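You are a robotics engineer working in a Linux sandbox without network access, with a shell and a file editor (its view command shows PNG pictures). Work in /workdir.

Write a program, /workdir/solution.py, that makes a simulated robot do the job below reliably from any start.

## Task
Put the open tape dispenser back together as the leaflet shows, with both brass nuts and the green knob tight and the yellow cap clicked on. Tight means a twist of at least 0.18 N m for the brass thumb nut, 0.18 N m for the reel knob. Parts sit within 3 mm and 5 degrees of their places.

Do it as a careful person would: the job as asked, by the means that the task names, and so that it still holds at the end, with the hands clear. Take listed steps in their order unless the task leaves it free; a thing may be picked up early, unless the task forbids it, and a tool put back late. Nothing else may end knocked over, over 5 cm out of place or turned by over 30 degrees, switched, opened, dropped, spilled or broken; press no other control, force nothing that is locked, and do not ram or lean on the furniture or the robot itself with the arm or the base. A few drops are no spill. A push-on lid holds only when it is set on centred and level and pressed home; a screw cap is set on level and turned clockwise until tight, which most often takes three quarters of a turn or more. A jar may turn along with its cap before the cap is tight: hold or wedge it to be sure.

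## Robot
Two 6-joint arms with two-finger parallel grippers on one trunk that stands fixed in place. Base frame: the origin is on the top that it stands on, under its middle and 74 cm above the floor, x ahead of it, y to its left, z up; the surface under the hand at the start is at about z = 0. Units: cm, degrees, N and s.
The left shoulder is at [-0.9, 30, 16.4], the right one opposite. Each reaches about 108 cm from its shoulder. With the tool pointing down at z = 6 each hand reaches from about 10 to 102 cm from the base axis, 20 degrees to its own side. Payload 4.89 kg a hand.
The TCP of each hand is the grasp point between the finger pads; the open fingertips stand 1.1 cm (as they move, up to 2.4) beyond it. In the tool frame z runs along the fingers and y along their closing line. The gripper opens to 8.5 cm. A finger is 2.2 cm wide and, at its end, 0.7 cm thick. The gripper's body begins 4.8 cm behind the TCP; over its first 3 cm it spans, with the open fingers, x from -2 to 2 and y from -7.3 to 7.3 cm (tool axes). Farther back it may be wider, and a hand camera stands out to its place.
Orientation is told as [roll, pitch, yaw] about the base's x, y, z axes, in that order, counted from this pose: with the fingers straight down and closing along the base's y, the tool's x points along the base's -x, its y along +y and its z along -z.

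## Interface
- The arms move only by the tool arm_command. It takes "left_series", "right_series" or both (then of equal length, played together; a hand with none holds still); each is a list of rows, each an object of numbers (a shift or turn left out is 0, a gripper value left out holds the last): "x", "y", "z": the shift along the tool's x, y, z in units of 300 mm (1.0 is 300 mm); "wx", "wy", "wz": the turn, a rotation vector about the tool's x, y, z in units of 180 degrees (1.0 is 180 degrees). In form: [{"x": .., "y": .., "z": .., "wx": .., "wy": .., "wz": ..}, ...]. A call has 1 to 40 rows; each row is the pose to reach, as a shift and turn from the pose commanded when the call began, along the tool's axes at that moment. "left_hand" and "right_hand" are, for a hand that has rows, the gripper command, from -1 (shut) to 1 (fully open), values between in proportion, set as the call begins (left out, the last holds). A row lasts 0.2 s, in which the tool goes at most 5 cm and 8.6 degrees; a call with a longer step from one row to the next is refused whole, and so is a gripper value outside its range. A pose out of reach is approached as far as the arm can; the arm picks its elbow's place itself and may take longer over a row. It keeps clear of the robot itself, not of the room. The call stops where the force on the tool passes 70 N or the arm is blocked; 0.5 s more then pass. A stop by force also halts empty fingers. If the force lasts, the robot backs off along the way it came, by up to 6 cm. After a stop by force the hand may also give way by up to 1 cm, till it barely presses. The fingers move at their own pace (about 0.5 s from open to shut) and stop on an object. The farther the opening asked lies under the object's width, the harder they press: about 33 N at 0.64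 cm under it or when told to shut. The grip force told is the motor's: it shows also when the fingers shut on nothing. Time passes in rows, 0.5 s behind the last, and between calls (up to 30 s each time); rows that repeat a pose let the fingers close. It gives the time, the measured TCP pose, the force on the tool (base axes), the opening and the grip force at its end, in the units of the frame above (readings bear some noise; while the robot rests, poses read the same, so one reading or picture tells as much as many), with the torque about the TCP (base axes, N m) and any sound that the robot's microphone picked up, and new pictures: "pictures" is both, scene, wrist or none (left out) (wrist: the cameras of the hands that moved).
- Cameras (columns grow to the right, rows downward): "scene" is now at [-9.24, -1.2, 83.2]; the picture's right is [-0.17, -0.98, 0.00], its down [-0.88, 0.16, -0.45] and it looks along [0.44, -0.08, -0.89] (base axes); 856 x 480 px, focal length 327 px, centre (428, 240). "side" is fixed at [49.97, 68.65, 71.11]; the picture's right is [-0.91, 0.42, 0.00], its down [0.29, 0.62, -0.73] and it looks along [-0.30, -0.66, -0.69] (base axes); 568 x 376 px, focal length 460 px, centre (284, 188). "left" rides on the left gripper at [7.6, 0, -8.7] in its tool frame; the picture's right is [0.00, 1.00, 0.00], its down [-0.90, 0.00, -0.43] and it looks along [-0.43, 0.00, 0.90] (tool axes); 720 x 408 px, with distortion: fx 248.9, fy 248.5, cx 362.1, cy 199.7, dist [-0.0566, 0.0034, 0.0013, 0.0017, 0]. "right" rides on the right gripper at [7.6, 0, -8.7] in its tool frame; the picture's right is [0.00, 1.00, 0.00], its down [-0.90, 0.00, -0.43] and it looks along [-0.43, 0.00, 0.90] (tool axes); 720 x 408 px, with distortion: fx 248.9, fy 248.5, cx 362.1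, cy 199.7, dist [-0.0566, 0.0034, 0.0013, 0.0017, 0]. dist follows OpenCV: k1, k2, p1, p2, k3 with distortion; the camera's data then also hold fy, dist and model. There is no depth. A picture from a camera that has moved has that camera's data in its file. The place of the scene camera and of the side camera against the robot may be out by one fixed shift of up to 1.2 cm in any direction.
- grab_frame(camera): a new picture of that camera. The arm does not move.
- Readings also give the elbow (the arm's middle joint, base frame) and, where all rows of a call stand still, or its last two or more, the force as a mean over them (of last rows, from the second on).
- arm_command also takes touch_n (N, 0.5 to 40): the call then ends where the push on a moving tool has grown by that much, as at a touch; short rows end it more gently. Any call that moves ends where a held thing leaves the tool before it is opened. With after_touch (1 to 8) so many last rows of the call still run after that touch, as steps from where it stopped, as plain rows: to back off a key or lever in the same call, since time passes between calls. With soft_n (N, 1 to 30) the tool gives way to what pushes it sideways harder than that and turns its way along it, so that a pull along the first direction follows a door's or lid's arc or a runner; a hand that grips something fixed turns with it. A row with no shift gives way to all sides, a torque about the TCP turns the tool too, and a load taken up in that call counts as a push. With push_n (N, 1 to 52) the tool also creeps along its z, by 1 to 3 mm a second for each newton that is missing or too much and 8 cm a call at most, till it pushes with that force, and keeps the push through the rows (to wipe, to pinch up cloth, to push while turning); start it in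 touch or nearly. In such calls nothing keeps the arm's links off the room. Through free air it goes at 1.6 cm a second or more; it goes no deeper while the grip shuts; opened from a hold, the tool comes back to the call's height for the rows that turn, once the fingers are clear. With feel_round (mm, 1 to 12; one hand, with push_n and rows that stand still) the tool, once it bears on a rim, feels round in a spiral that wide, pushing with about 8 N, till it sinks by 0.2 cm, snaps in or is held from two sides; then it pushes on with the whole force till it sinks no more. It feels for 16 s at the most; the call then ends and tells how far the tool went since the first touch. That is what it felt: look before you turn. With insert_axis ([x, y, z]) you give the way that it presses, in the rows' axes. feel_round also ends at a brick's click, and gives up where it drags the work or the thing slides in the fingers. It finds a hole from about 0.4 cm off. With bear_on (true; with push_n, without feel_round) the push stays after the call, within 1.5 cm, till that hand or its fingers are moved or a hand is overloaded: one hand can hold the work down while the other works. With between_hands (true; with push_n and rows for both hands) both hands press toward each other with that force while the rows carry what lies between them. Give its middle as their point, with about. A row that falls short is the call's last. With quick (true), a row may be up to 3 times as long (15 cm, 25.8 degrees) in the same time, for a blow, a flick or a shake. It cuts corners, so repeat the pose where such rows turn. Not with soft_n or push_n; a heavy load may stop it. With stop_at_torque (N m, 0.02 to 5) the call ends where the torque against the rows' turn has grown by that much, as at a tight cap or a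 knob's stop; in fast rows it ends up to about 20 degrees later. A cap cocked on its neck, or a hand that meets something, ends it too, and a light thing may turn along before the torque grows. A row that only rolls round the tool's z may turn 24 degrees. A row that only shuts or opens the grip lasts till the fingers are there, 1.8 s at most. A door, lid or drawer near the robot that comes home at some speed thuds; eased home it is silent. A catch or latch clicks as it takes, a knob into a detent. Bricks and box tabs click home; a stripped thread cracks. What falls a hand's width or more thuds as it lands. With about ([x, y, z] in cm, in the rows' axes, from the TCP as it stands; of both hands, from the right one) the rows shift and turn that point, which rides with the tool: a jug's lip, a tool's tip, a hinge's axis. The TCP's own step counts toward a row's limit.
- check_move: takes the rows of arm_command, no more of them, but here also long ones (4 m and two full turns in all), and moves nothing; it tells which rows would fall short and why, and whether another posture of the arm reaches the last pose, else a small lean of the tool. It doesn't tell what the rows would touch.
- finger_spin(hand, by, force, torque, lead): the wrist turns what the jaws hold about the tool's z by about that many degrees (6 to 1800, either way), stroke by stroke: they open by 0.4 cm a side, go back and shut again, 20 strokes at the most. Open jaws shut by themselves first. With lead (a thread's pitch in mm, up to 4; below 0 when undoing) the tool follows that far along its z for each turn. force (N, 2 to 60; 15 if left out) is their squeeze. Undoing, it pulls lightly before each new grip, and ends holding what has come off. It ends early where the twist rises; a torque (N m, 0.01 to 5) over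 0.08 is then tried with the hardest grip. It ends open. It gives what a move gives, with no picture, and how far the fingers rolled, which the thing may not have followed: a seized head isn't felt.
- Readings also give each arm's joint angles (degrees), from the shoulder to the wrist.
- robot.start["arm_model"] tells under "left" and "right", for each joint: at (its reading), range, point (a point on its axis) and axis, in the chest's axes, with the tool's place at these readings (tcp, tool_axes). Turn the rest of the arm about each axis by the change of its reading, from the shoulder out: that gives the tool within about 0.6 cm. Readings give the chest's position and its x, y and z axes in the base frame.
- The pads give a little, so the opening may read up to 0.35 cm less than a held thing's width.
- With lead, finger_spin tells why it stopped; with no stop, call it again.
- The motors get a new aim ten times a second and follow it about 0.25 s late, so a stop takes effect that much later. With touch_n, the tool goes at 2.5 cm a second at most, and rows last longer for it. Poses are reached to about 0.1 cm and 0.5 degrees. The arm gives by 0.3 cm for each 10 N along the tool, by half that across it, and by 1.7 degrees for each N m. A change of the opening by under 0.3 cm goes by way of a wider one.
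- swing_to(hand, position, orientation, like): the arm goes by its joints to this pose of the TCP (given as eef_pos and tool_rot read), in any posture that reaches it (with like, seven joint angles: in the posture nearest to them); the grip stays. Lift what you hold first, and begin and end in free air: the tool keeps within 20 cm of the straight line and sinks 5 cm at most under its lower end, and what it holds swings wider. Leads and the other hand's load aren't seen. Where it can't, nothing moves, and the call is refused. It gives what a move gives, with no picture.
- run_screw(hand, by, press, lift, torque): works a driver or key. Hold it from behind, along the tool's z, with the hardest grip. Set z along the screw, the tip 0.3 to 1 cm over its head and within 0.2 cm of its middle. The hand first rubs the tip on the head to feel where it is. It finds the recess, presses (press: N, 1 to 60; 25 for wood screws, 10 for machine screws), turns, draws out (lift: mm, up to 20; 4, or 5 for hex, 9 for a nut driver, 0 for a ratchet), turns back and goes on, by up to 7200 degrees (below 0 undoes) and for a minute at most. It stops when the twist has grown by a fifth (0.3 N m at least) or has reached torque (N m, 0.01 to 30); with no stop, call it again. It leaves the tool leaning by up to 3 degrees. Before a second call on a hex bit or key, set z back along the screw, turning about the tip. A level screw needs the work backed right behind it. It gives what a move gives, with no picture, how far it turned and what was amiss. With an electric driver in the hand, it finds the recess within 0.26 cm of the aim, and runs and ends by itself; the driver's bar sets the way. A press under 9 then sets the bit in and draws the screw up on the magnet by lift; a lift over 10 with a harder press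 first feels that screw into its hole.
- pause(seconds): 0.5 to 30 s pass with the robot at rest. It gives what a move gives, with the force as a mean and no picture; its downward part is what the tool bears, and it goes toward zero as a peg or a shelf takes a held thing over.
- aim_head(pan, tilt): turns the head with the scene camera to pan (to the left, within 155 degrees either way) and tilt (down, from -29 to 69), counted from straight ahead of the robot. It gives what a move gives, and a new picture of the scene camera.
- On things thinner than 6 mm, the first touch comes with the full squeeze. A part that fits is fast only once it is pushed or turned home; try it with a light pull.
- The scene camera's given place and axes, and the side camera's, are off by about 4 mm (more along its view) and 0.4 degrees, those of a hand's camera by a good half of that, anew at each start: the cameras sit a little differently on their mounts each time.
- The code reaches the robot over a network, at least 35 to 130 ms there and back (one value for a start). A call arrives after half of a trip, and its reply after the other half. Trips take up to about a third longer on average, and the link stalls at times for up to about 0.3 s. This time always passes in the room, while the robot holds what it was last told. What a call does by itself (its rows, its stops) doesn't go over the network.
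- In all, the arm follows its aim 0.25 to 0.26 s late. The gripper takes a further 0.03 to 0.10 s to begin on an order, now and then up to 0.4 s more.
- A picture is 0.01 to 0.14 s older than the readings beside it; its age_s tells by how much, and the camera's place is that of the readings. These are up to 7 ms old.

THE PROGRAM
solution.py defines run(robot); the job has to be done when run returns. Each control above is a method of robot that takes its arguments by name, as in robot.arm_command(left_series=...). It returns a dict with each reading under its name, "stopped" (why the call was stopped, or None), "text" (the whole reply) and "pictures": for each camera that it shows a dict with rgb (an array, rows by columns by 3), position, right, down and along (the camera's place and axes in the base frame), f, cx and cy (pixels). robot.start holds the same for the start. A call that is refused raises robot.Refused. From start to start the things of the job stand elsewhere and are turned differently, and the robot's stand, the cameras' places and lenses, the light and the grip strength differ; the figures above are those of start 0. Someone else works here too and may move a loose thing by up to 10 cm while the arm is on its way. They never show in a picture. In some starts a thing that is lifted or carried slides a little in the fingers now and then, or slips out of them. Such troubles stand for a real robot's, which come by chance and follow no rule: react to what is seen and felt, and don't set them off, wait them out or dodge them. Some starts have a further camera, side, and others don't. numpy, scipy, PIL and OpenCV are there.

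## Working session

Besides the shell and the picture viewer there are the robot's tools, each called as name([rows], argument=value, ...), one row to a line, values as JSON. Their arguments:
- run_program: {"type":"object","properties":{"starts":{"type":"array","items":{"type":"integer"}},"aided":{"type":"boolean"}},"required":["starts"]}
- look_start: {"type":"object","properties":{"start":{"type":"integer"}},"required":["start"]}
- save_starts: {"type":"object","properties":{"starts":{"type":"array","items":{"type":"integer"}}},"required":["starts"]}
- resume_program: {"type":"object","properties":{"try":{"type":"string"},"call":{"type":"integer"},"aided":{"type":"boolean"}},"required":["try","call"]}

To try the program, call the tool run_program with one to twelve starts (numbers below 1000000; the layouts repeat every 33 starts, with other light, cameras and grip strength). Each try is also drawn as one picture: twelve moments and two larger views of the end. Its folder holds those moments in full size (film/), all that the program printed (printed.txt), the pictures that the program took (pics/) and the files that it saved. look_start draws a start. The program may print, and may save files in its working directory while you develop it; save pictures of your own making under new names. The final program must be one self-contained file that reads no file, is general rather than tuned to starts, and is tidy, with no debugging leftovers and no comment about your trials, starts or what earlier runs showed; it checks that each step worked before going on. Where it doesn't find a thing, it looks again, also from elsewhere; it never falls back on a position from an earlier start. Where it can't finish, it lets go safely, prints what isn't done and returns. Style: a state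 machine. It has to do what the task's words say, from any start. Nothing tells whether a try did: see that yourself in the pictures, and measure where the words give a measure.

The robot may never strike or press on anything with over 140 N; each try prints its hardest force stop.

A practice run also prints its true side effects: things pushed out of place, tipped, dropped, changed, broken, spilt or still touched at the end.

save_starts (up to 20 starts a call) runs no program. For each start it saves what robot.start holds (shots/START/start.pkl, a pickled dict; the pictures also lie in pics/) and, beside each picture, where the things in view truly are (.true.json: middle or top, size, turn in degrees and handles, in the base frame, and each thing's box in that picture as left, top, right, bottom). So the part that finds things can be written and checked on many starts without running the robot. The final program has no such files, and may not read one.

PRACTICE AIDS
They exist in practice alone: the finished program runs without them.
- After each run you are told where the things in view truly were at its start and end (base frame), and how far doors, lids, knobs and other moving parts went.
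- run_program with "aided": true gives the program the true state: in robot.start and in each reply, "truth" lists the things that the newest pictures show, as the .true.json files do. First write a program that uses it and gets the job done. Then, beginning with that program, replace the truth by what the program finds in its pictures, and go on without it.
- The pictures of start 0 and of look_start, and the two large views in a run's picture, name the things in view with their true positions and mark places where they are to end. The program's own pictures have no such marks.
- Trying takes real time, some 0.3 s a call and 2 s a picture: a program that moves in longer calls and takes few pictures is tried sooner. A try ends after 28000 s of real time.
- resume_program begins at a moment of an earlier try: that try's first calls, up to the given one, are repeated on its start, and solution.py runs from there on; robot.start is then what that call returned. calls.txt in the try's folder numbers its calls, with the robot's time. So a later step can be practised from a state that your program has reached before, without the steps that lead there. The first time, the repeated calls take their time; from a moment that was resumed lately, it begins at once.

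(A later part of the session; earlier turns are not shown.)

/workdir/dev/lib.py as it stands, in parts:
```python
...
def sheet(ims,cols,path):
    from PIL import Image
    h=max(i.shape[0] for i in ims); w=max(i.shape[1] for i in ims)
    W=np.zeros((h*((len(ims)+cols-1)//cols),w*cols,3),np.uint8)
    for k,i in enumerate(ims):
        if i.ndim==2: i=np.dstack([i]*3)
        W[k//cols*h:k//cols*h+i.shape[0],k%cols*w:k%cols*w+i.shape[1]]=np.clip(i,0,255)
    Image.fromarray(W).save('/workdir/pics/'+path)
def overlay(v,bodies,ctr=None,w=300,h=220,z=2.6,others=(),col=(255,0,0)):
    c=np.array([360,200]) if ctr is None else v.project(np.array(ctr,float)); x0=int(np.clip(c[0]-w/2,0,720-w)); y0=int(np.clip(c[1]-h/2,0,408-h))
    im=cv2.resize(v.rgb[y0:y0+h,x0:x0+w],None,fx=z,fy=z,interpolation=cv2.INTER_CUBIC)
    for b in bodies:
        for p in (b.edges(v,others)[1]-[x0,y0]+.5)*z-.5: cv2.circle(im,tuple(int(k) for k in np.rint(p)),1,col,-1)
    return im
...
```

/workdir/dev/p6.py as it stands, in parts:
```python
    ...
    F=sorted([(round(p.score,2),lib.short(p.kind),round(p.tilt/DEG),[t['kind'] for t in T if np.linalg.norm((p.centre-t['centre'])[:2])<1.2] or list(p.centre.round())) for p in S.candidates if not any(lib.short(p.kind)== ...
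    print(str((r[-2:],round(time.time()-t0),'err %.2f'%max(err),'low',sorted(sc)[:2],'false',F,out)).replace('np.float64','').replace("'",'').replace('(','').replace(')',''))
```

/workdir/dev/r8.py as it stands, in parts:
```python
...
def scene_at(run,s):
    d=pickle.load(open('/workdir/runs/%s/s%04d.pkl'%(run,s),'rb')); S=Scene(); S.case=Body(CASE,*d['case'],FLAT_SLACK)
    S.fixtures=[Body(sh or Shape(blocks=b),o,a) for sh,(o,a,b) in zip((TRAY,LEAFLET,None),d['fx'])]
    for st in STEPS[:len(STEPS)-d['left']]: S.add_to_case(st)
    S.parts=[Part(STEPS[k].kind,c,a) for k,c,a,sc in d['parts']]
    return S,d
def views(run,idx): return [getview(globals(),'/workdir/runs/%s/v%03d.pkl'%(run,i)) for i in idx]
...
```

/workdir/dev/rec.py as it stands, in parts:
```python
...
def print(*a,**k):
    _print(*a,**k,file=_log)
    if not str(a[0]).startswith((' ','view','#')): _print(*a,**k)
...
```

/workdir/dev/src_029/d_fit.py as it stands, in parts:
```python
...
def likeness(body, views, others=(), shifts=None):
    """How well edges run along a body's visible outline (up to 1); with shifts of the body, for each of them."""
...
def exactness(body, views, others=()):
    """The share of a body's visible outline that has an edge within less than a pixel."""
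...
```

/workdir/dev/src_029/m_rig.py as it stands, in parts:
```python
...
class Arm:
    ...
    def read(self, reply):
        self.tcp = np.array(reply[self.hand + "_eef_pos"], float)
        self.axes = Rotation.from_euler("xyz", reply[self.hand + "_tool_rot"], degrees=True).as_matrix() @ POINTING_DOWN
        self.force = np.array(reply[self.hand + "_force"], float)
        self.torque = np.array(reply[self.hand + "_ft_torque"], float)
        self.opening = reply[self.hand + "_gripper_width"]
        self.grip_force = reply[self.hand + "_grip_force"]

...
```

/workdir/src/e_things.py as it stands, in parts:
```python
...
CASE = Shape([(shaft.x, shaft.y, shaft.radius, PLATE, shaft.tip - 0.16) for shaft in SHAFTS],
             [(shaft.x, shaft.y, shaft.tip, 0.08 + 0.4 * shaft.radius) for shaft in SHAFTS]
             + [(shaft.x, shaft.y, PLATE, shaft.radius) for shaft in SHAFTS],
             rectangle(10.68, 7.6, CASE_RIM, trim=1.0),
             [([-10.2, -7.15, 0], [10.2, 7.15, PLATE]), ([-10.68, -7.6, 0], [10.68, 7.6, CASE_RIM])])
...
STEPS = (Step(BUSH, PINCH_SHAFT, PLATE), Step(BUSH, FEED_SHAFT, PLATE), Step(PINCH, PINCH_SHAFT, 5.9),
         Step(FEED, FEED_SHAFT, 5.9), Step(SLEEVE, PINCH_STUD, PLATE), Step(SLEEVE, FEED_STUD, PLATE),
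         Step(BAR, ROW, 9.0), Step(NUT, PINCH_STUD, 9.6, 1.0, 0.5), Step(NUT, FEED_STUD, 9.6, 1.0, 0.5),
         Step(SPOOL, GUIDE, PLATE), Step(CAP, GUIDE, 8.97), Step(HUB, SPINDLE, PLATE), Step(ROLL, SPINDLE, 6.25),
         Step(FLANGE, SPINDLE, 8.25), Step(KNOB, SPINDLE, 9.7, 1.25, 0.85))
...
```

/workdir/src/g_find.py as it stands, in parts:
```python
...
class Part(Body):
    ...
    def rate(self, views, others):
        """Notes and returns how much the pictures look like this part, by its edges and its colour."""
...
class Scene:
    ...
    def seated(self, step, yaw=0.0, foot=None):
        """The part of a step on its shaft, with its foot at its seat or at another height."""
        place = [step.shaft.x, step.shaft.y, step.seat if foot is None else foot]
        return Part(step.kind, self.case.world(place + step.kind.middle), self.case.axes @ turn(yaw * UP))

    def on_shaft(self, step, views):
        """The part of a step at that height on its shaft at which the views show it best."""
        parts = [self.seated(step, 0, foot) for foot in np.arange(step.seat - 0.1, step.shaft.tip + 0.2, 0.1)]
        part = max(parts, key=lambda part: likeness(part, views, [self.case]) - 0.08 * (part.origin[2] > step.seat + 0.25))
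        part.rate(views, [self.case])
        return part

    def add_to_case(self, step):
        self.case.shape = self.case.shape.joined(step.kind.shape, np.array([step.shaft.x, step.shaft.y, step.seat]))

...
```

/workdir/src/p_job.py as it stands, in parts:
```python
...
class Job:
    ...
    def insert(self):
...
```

```bash
cd /workdir && cat src/e_things.py src/f_plan.py; cat dev/lib.py; grep -h "^# check" runs/030_*/log.txt | awk '{print $NF}' | sort -n | head -20 | tr '\n' ' '
```

```text
# ---------------------------------------------------------------- the dispenser and its surroundings

def rectangle(half_x, half_y, z, trim=0.0):
    corners = np.array([[half_x, half_y, z], [-half_x, half_y, z], [-half_x, -half_y, z], [half_x, -half_y, z]])
    return [(a + trim * unit(b - a), b - trim * unit(b - a)) for a, b in zip(corners, np.roll(corners, -1, 0))]


def turned(steps, rims):
    """A round shape from its steps (radius, foot, top), the lowest first, and its rims (height, radius)."""
    return Shape([(0, 0, *step) for step in steps], [(0, 0, *rim) for rim in rims])


def tube(radius, height, bore):
    return turned([(radius, 0, height)], itertools.product((0, height), (radius, bore)))


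@dataclass(frozen=True, eq=False)
class Kind:
    """One sort of part, standing on its foot."""
    name: str
    shape: Shape
    radius: float
    height: float
    width: float            # between the pads
    hold: float             # height of the fingertips over its foot
    face: tuple             # radius and height of a ring on its plainest upper face
    tone: tuple             # that face's colour, as `tone` gives it
    spread: tuple = (0.45, 0.15, 0.15)
    rolls: bool = True      # it can come to rest on its side
    one_way: bool = False   # it works only with the right end up
    band: tuple = None      # from and to which height the pads can hold it, if not all over

    @property
    def middle(self):
        return self.height / 2 * UP

    def rise(self, tilt):
        """The height of its middle over its lowest point when it is tilted."""
        radius, ends = self.shape.posts[:, 2:3], self.shape.posts[:, 3:]
        return np.max(radius * np.sin(tilt) + (self.height / 2 - ends) * np.cos(tilt), initial=self.height / 2 * abs(np.cos(tilt)))


BUSH = Kind("bush", tube(0.8, 0.9, 0.43), 0.8, 0.9, 1.6, 0.2, (0.62, 0.9), (4.8, 0.1, -0.5), (0.6, 0.15, 0.3))
PINCH = Kind("pinch roller", tube(1.19, 3.0, 0.43), 1.19, 3.0, 2.4, 1.0, (0.9, 3.0), (4.7, -0.3, 0.38), (0.6, 0.25, 0.2))
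FEED = Kind("feed roller", tube(1.16, 3.0, 0.43), 1.16, 3.0, 2.36, 1.0, (0.8, 3.0), (5.3, 0, 0))
SLEEVE = Kind("sleeve", tube(0.77, 4.0, 0.34), 0.77, 4.0, 1.55, 1.6, (0.55, 4.0), (4.2, -0.04, -0.03))
BAR = Kind("bridge bar", Shape([], [(0, y, 0.6, radius) for y, radius in ((-5.6, 0.35), (-1.23, 0.44), (1.23, 0.44), (5.6, 0.35))],
                               rectangle(1.3, 6.8, 0.6, trim=0.2), [([-1.3, -6.8, 0], [1.3, 6.8, 0.6])]),
           6.9, 0.6, 2.6, -0.2, (0.6, 0.6), (4.7, 1.0, 0.08), (0.45, 0.35, 0.2), rolls=False)
NUT = Kind("thumb nut", turned([(0.68, 0, 0.6), (1.25, 0.6, 1.5)], [(1.5, 1.25), (1.5, 0.35), (0.6, 1.25), (0, 0.68), (0, 0.35)]),
           1.25, 1.5, 2.55, 0.45, (0.8, 1.5), (4.8, 0.17, -0.72), (0.6, 0.17, 0.35), one_way=True, band=(0.6, 1.5))
SPOOL = Kind("guide spool", turned([(1.3, 0, 0.6), (0.85, 0.6, 3.3), (1.3, 3.3, 3.9)], itertools.product((0, 3.9), (1.3, 0.43))),
             1.3, 3.9, 2.6, 0.3, (0.85, 3.9), (5.35, 0, -0.02))
CAP = Kind("cap", turned([(0.8, 0, 1.2), (0.55, 1.2, 1.5)], [(1.2, 0.8), (0, 0.8), (0, 0.39)]),
           0.8, 1.5, 1.6, 0.35, (0.35, 1.5), (4.9, 0.2, -0.98), (0.45, 0.15, 0.25), one_way=True, band=(0, 1.2))
HUB = Kind("reel hub", turned([(1.29, 0, 0.95), (4.58, 0.95, 1.24), (3.75, 1.24, 2.14), (3.53, 2.14, 2.43), (1.29, 2.43, 4.6)],
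                              [(4.6, 1.29), (4.6, 0.43), (2.43, 3.53), (1.24, 4.58)]),
           4.58, 4.6, 2.58, 2.75, (3.0, 1.24), (4.33, 0, 0), rolls=False, one_way=True, band=(2.43, 4.6))
ROLL = Kind("tape roll", turned([(5.27, 0, 2.0)], [(2.0, 5.25), (2.0, 3.83), (0, 5.27)]),
            5.27, 2.0, 1.6, 1.2, (4.7, 2.0), (4.8, 1.0, 0.18), (0.45, 0.35, 0.2), rolls=False)
FLANGE = Kind("reel flange", turned([(4.6, 0, 0.3), (1.95, 0.3, 1.5)], [(1.5, 1.92), (1.5, 1.33), (0.3, 4.6)]),
              4.6, 1.5, 3.94, 0.55, (3.2, 0.3), (4.95, -0.02, 0.03), rolls=False, one_way=True, band=(0.3, 1.5))
KNOB = Kind("reel knob", tube(1.71, 1.6, 0.44), 1.71, 1.6, 3.5, 0.4, (1.1, 1.6), (4.65, -0.75, -0.43), (0.45, 0.3, 0.13),
            one_way=True)


@dataclass(frozen=True)
class Shaft:
    """A shaft or stud, in the frame of the case."""
    name: str
    x: float
    y: float
    radius: float
    tip: float


PLATE, CASE_RIM = 5.0, 4.55
PINCH_SHAFT, FEED_SHAFT = Shaft("pinch shaft", -7.8, 1.23, 0.39, 9.55), Shaft("feed shaft", -7.8, -1.23, 0.39, 9.55)
PINCH_STUD, FEED_STUD = Shaft("pinch-side stud", -7.8, 5.6, 0.29, 10.9), Shaft("feed-side stud", -7.8, -5.6, 0.29, 10.9)
GUIDE, SPINDLE = Shaft("guide shaft", -2.6, -5.0, 0.39, 9.85), Shaft("spindle", 5.0, 1.4, 0.39, 11.1)
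SHAFTS = (PINCH_SHAFT, FEED_SHAFT, PINCH_STUD, FEED_STUD, GUIDE, SPINDLE)
ROW = Shaft("row of shafts", -7.8, 0.0, 0.0, 10.9)
CASE = Shape([(shaft.x, shaft.y, shaft.radius, PLATE, shaft.tip - 0.16) for shaft in SHAFTS],
             [(shaft.x, shaft.y, shaft.tip, 0.08 + 0.4 * shaft.radius) for shaft in SHAFTS]
             + [(shaft.x, shaft.y, PLATE, shaft.radius) for shaft in SHAFTS],
             rectangle(10.68, 7.6, CASE_RIM, trim=1.0),
             [([-10.2, -7.15, 0], [10.2, 7.15, PLATE]), ([-10.68, -7.6, 0], [10.68, 7.6, CASE_RIM])])


@dataclass(frozen=True)
class Step:
    """One step of the leaflet: a part goes down a shaft till its foot is at the height of its seat."""
    kind: Kind
    shaft: Shaft
    seat: float
    pitch_mm: float = 0.0
    thread: float = 0.0     # how much of the way is screwed

    def __str__(self):
        return f"{self.kind.name} on the {self.shaft.name}"


STEPS = (Step(BUSH, PINCH_SHAFT, PLATE), Step(BUSH, FEED_SHAFT, PLATE), Step(PINCH, PINCH_SHAFT, 5.9),
         Step(FEED, FEED_SHAFT, 5.9), Step(SLEEVE, PINCH_STUD, PLATE), Step(SLEEVE, FEED_STUD, PLATE),
         Step(BAR, ROW, 9.0), Step(NUT, PINCH_STUD, 9.6, 1.0, 0.5), Step(NUT, FEED_STUD, 9.6, 1.0, 0.5),
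         Step(SPOOL, GUIDE, PLATE), Step(CAP, GUIDE, 8.97), Step(HUB, SPINDLE, PLATE), Step(ROLL, SPINDLE, 6.25),
         Step(FLANGE, SPINDLE, 8.25), Step(KNOB, SPINDLE, 9.7, 1.25, 0.85))

TRAY_TOP, BAR_REST, BIN_TOP = 0.8, 2.0, 13.0
TRAY = Shape([(1.0, y, 0.3, TRAY_TOP, 2.3) for y in (3.0, 8.6)], [], rectangle(10.0, 12.5, TRAY_TOP, trim=0.5),
             [([-10, -12.5, 0], [10, 12.5, TRAY_TOP])] + [([4.9, y - 0.5, 0], [8.7, y + 0.5, BAR_REST]) for y in (-3.4, 3.4)])
LEAFLET_RISE = np.array([np.cos(62 * DEG), 0, np.sin(62 * DEG)])
LEAFLET = Shape([], [], [([0, y, 0], [0, y + 14, 0]) for y in (-21, -7, 7)]
                + [([0, y, 0], [0, y, 0] + 20 * LEAFLET_RISE) for y in (-21, 21)],
                [([x, -21, 0], [20, 21, z + 0.3]) for x, _, z in np.arange(0.0, 31.0, 1.0)[:, None] * LEAFLET_RISE]
                + [([20, -150, 0], [40, 150, 150])])


# ---------------------------------------------------------------- the bench from above

CELL = 0.25
GRID = np.stack(np.meshgrid(np.arange(-6, 68, CELL), np.arange(-70, 76, CELL), indexing="ij"), -1)


def peaks(image, apart, count):
    """The cells of the highest local maxima of a plan."""
    rows, columns = np.nonzero(image == ndimage.maximum_filter(image, 2 * int(apart / CELL) + 1))
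    best = np.argsort(-image[rows, columns])[:count]
    return list(zip(rows[best], columns[best]))


def mean_over(image, points, weights=1.0):
    """For each cell of a plan, the weighted mean of the plan at these offsets from it."""
    half = int(np.abs(points[:, :2]).max() / CELL) + 4
    kernel = np.zeros((2 * half + 1, 2 * half + 1), np.float32)
    np.add.at(kernel, tuple(np.rint(points[:, :2].T / CELL).astype(int) + half), weights / len(points))
    kernel = cv2.GaussianBlur(kernel, (0, 0), 0.5 + half / 70)
    return cv2.filter2D(image.astype(np.float32), -1, kernel, borderType=cv2.BORDER_CONSTANT)


class Plan:
    """The views laid over one another at a height: what lies at that height is sharp, and glare is outvoted."""

    def __init__(self, views, height):
        points = np.dstack([GRID, np.broadcast_to(height, GRID.shape[:2])])
        layers = np.full((len(views), *GRID.shape[:2], 3), 999, np.float32)
        grain = np.zeros(GRID.shape, np.float32)
        for layer, view in zip(layers, views):
            offsets = points - view.place
            steep = np.hypot(offsets[..., 0], offsets[..., 1]) < -1.4 * offsets[..., 2]
            pixels = view.project(points[steep])
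            layer[steep] = np.where(view.sees(pixels)[:, None], view.sample(pixels), 999)
            grain += edge_directions(layer) * (ndimage.maximum_filter(layer[..., 0], 3) < 999)[..., None]
        self.count = (layers[..., 0] < 999).sum(0)
        self.grain = grain / (self.count[..., None] + 0.5).astype(np.float32)
        middle = np.stack([np.maximum(self.count - 1, 0) // 2, self.count // 2])[..., None]
        self.colour = np.take_along_axis(np.sort(layers, axis=0), middle, 0).mean(0) * (self.count > 0)[..., None]

    def match(self, shape, level, yaws=(0.0,)):
        """For each cell, how well a shape's edges near its own height `level` fit there at best, and at which yaw."""
        flat = (np.abs(shape.points[:, 2] - level) < 0.35) & (np.abs(shape.tangents[:, 2]) < 0.1)
        scores = []
        for yaw in yaws:
            points, tangents = (each[flat] @ turn(yaw * UP).T for each in (shape.points, shape.tangents))
            normals = doubled_angle(tangents[:, :2] * [1, -1])
            scores.append(sum(mean_over(self.grain[..., k], points, normals[:, k]) for k in range(2)))
        return np.max(scores, axis=0), np.take(yaws, np.argmax(scores, axis=0))
import glob,os
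def load(g,upto='z'):
    for f in sorted(glob.glob('/workdir/src/[a-z]_*.py')):
        if os.path.basename(f)[0]<=upto: exec(compile(open(f).read(),f,'exec'),g)
import pickle, cv2, numpy as np
np.set_printoptions(suppress=True,precision=3,linewidth=200)
def getview(g,f,mounts=None):
    d=pickle.load(open(f,'rb')); p=dict(d['pic']); p['rgb']=cv2.imdecode(p['rgb'],1)
    hand=d['hand']; B=[g['HEAD_POLE']+[0,0,0,1.5]]
    for h,(tcp,axes,w,aim) in d['arms'].items():
        b=g['arm_balls'](h,g['stance_of'](h,tcp,axes)); B+=list(b if h!=hand else b[:2])
    v=g['View'](hand,p,d['mount'].copy() if mounts is None else mounts[hand],d['arms'][hand][2],np.vstack(B))
    v.truth=d['truth']; v.arm=d['arms'][hand]; v.rec=d
    return v
def sheet(ims,cols,path):
    from PIL import Image
    h=max(i.shape[0] for i in ims); w=max(i.shape[1] for i in ims)
    W=np.zeros((h*((len(ims)+cols-1)//cols),w*cols,3),np.uint8)
    for k,i in enumerate(ims):
        if i.ndim==2: i=np.dstack([i]*3)
        W[k//cols*h:k//cols*h+i.shape[0],k%cols*w:k%cols*w+i.shape[1]]=np.clip(i,0,255)
    Image.fromarray(W).save('/workdir/pics/'+path)
def overlay(v,bodies,ctr=None,w=300,h=220,z=2.6,others=(),col=(255,0,0)):
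    c=np.array([360,200]) if ctr is None else v.project(np.array(ctr,float)); x0=int(np.clip(c[0]-w/2,0,720-w)); y0=int(np.clip(c[1]-h/2,0,408-h))
    im=cv2.resize(v.rgb[y0:y0+h,x0:x0+w],None,fx=z,fy=z,interpolation=cv2.INTER_CUBIC)
    for b in bodies:
        for p in (b.edges(v,others)[1]-[x0,y0]+.5)*z-.5: cv2.circle(im,tuple(int(k) for k in np.rint(p)),1,col,-1)
    return im
KEY={'bush':'bush','nut':'nut','bar':'bar','spool':'spool','case':'case','sleeve':'sleeve','flange':'flange','hub':'hub','knob':'knob','cap':'cap','roll':'roll'}
def kind_of(name):
    w=name.split()
    return 'feed' if 'feed' in w else 'pinch' if 'pinch' in w else KEY.get(w[-1])
def truth_of(views):
    out={}
    for v in views:
        for t in v.truth or []:
            k=kind_of(t['name'])
            if k and abs(t['centre'][1])<64 and not any(k==o[0] and np.linalg.norm(np.subtract(o[1],t['centre']))<.6 for o in out): out[(k,tuple(t['centre']))]=dict(t,kind=k)
    return list(out.values())
def survey(g,run):
    F=sorted(glob.glob('/workdir/runs/%s/v*.pkl'%run))[:18]; M={h:np.zeros(6) for h in g['HANDS']}
    V=[getview(g,f,M) for f in F]; c=g['find_case'](g['CASE'],V[:10]); fx=g['find_fixtures'](V[:10],c)
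    for h in g['HANDS']: g['adjust']([c],[v for v in V[10:] if v.hand==h],(12,8,5,3,2,1.5,1.5),calibrate=[h])
    return V,c,fx
def cached(g,run):
    p='/workdir/runs/%s/cache.pkl'%run
    if not os.path.exists(p):
        V,c,fx=survey(g,run); pickle.dump(dict(M={v.hand:v.mount for v in V},B=[(b.origin,b.axes,b.shape.blocks) for b in [c]+fx]),open(p,'wb'))
    d=pickle.load(open(p,'rb')); V=[getview(g,f,d['M']) for f in sorted(glob.glob('/workdir/runs/%s/v*.pkl'%run))[:18]]
    B=[g['Body'](g[n] if n else g['Shape'](blocks=bl),o,a,g['FLAT_SLACK']) for n,(o,a,bl) in zip(('CASE','TRAY','LEAFLET',None),d['B'])]
    return V,B[0],B[1:]

def short(k): return kind_of(k.name)
def scene(g,run):
    V,c,fx=cached(g,run); S=g['Scene'](); S.case,S.fixtures=c,fx; p='/workdir/runs/%s/parts.pkl'%run; K={short(s.kind):s.kind for s in g['STEPS']}
    if not os.path.exists(p):
        S.find_parts([s.kind for s in g['STEPS']],V[:10]); pickle.dump([(short(q.kind),q.centre,q.axes) for q in S.parts],open(p,'wb'))
    S.parts=[g['Part'](K[k],c_,a) for k,c_,a in pickle.load(open(p,'rb'))]
    return S,V
0.17 0.21 0.33 0.4 0.46 0.48 0.49 0.5 0.51 0.51 0.51 0.51 0.52 0.53 0.53 0.53 0.54 0.54 0.55 0.55 
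```

```bash
cd /workdir && cat > dev/c1.py <<'E'
import sys; sys.path.insert(0,'/workdir/dev')
from r8 import *
import lib
run='030_start39'; S,d=scene_at(run,128); V=views(run,range(40,45)); st=STEPS[3]
p=S.seated(st); ims=[]
for v in V:
    print(round(likeness(p,[v],[S.case]),2), round(p.rate([v],[S.case]),2), round(exactness(p,[v],[S.case]),2))
    ims.append(lib.overlay(v,[p],p.centre,100,80,3.8,[S.case])); 
for v in V: ims.append(lib.overlay(v,[],p.centre,100,80,3.8))
lib.sheet(ims,5,'a.png')
E
python dev/c1.py; for r in runs/030_* runs/027_*; do awk '/CHECK/{s=$0} /^# check/{ if ($NF<0.47) print FILENAME, s, $0}' $r/log.txt; done
```

```text
0.36 0.19 0.33
0.38 0.15 0.3
0.33 0.09 0.31
0.6 0.58 0.48
0.6 0.6 0.33
runs/030_start39/log.txt ## 96 255 CHECK bush on the feed shaft # check 1 5.2 5.0 0.46
runs/030_start39/log.txt ## 128 304 CHECK feed roller on the feed shaft # check 1 5.8 5.9 0.21
runs/030_start39/log.txt ## 128 304 CHECK feed roller on the feed shaft # check 5 5.8 5.9 0.33
runs/030_start92/log.txt ## 58 154 CHECK bush on the pinch shaft # check 1 5.1 5.0 0.17
runs/030_start92/log.txt ## 264 835 CHECK guide spool on the guide shaft # check 1 4.9 5.0 0.4
runs/027_start17/log.txt ## 54 150 CHECK bush on the pinch shaft # check 1 5.1 5.0 0.27
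runs/027_start17/log.txt ## 149 374 CHECK bush on the feed shaft # check 1 5.0 5.0 0.06
runs/027_start17/log.txt ## 518 1412 CHECK reel hub on the spindle # check 1 5.2 5.0 0.36
runs/027_start18/log.txt ## 136 305 CHECK feed roller on the feed shaft # check 1 5.8 5.9 0.44
runs/027_start19/log.txt ## 520 1184 CHECK reel hub on the spindle # check 1 5.1 5.0 0.44
runs/027_start21/log.txt ## 57 155 CHECK bush on the pinch shaft # check 1 5.1 5.0 0.35
runs/027_start21/log.txt ## 115 259 CHECK feed roller on the feed shaft # check 1 6.1 5.9 0.04
runs/027_start26/log.txt ## 55 153 CHECK bush on the pinch shaft # check 1 5.1 5.0 0.37
runs/027_start26/log.txt ## 90 245 CHECK bush on the feed shaft # check 1 5.2 5.0 0.45
runs/027_start30/log.txt ## 305 910 CHECK reel hub on the spindle # check 1 5.1 5.0 0.46
```

View /workdir/pics/a.png

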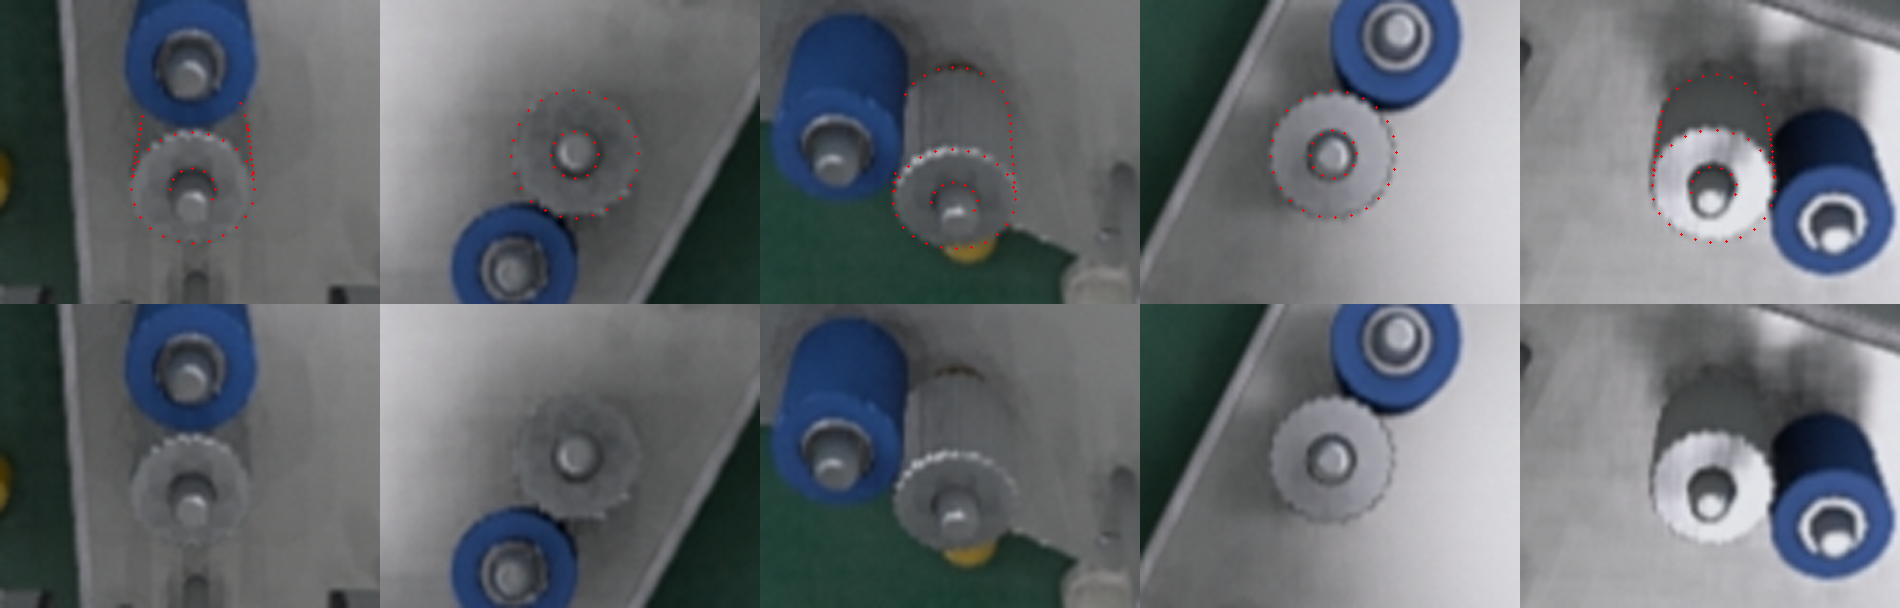

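```bash
cd /workdir && cat > dev/c2.py <<'E'
import sys,re,glob; sys.path.insert(0,'/workdir/dev')
from r8 import *
from multiprocessing import Pool
def one(run):
    out=[]; L=open('/workdir/runs/%s/log.txt'%run).read().split('\n'); cur=None; blocks=[]
    for l in L:
        if l.startswith('##'):
            w=l.split(); cur=[int(w[1]),w[3],[]]; blocks.append(cur)
        elif l.startswith('view') and cur: cur[2].append(int(l.split()[1]))
    for i,(s,name,idx) in enumerate(blocks):
        if name=='CHECK' and idx and i+1<len(blocks) and blocks[i+1][1]=='CHOOSE':
            S,d=scene_at(run,blocks[i+1][0]); k=15-d['left']-1
            V=views(run,idx)
            S.case.shape=CASE
            for st in STEPS[:k]: S.add_to_case(st)
            for v in V:
                p=S.on_shaft(STEPS[k],[v]); out.append((1,k,p.score,likeness(p,[v],[S.case]),p.origin[2]-STEPS[k].seat,run))
            if k<14:
                S.add_to_case(STEPS[k])
                for v in V:
                    p=S.on_shaft(STEPS[k+1],[v]); out.append((0,k+1,p.score,likeness(p,[v],[S.case]),p.origin[2]-STEPS[k+1].seat,run))
    return out
R=[r.split('/')[-1] for r in glob.glob('/workdir/runs/030_*')+glob.glob('/workdir/runs/027_*')]
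O=sum(Pool(8).map(one,R),[])
for k in range(15):
    P=[o for o in O if o[:2]==(1,k)]; N=[o for o in O if o[:2]==(0,k)]
    print(k,STEPS[k].kind.name,'pos',np.sort([o[2] for o in P])[:5].round(2),'h',np.sort([o[4] for o in P])[-3:].round(1),'neg',[(round(o[2],2),round(o[4],1)) for o in sorted(N,key=lambda o:-o[2])[:4]])
E
nproc; time python dev/c2.py | sed 's/np.float64//g'
```

```text
2
0 bush pos [0.16 0.29 0.35 0.37 0.39] h [0.1 0.2 0.2] neg []
1 bush pos [0.07 0.45 0.46 0.51 0.51] h [0.1 0.2 0.2] neg [((0.14), (-0.1)), ((0.12), (-0.1)), ((0.09), (-0.1)), ((0.06), (-0.1))]
2 pinch roller pos [0.6  0.67 0.67 0.67 0.69] h [0.1 0.1 0.1] neg [((-0.2), (-0.1)), ((-0.21), (-0.1)), ((-0.23), (0.1)), ((-0.25), (-0.1))]
3 feed roller pos [0.03 0.28 0.44 0.51 0.51] h [-0.   0.2  0.2] neg [((0.16), (0.2)), ((0.15), (0.1)), ((0.14), (2.3)), ((0.12), (0.2))]
4 sleeve pos [0.6  0.65 0.67 0.68 0.69] h [0.2 0.2 0.2] neg [((0.1), (-0.0)), ((-0.01), (-0.1)), ((-0.05), (0.2)), ((-0.08), (-0.1))]
5 sleeve pos [0.57 0.59 0.61 0.61 0.62] h [0.2 0.2 0.2] neg [((-0.26), (0.1)), ((-0.28), (-0.1)), ((-0.28), (-0.1)), ((-0.29), (-0.1))]
6 bridge bar pos [0.5  0.55 0.6  0.66 0.68] h [-0.   0.1  0.1] neg [((-0.04), (-0.1)), ((-0.05), (-0.1)), ((-0.09), (-0.1)), ((-0.09), (-0.0))]
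7 thumb nut pos [0.55 0.58 0.59 0.59 0.59] h [-0.1 -0.1 -0. ] neg [((0.08), (-0.1)), ((-0.04), (-0.1)), ((-0.1), (-0.1)), ((-0.11), (-0.1))]
8 thumb nut pos [0.54 0.59 0.61 0.63 0.63] h [-0.   0.1  0.1] neg [((-0.17), (0.2)), ((-0.17), (0.1)), ((-0.22), (0.2)), ((-0.26), (0.8))]
9 guide spool pos [0.4  0.49 0.55 0.56 0.57] h [-0. -0. -0.] neg [((0.12), (-0.1)), ((0.08), (1.1)), ((0.04), (-0.1)), ((0.04), (-0.1))]
10 cap pos [0.49 0.58 0.59 0.61 0.62] h [0.1 0.1 0.1] neg [((-0.06), (-0.1)), ((-0.09), (-0.1)), ((-0.14), (-0.0)), ((-0.15), (-0.1))]
11 reel hub pos [0.36 0.44 0.46 0.48 0.49] h [0.2 0.2 0.2] neg [((0.02), (0.2)), ((-0.15), (0.1)), ((-0.16), (0.2)), ((-0.17), (0.2))]
12 tape roll pos [0.68 0.7  0.73 0.76 0.8 ] h [-0.  -0.   0.1] neg [((-0.06), (-0.0)), ((-0.07), (-0.0)), ((-0.09), (-0.1)), ((-0.1), (0.1))]
13 reel flange pos [0.49 0.6  0.64 0.64 0.68] h [0.2 0.2 0.2] neg [((0.2), (1.1)), ((0.18), (1.6)), ((0.12), (1.1)), ((0.05), (1.5))]
14 reel knob pos [0.48 0.53 0.56 0.59 0.59] h [0.1 0.1 0.1] neg [((-0.04), (-0.1)), ((-0.1), (-0.1)), ((-0.12), (-0.1)), ((-0.13), (-0.1))]
real	0m39.604s
user	1m11.800s
sys	0m3.859s
```

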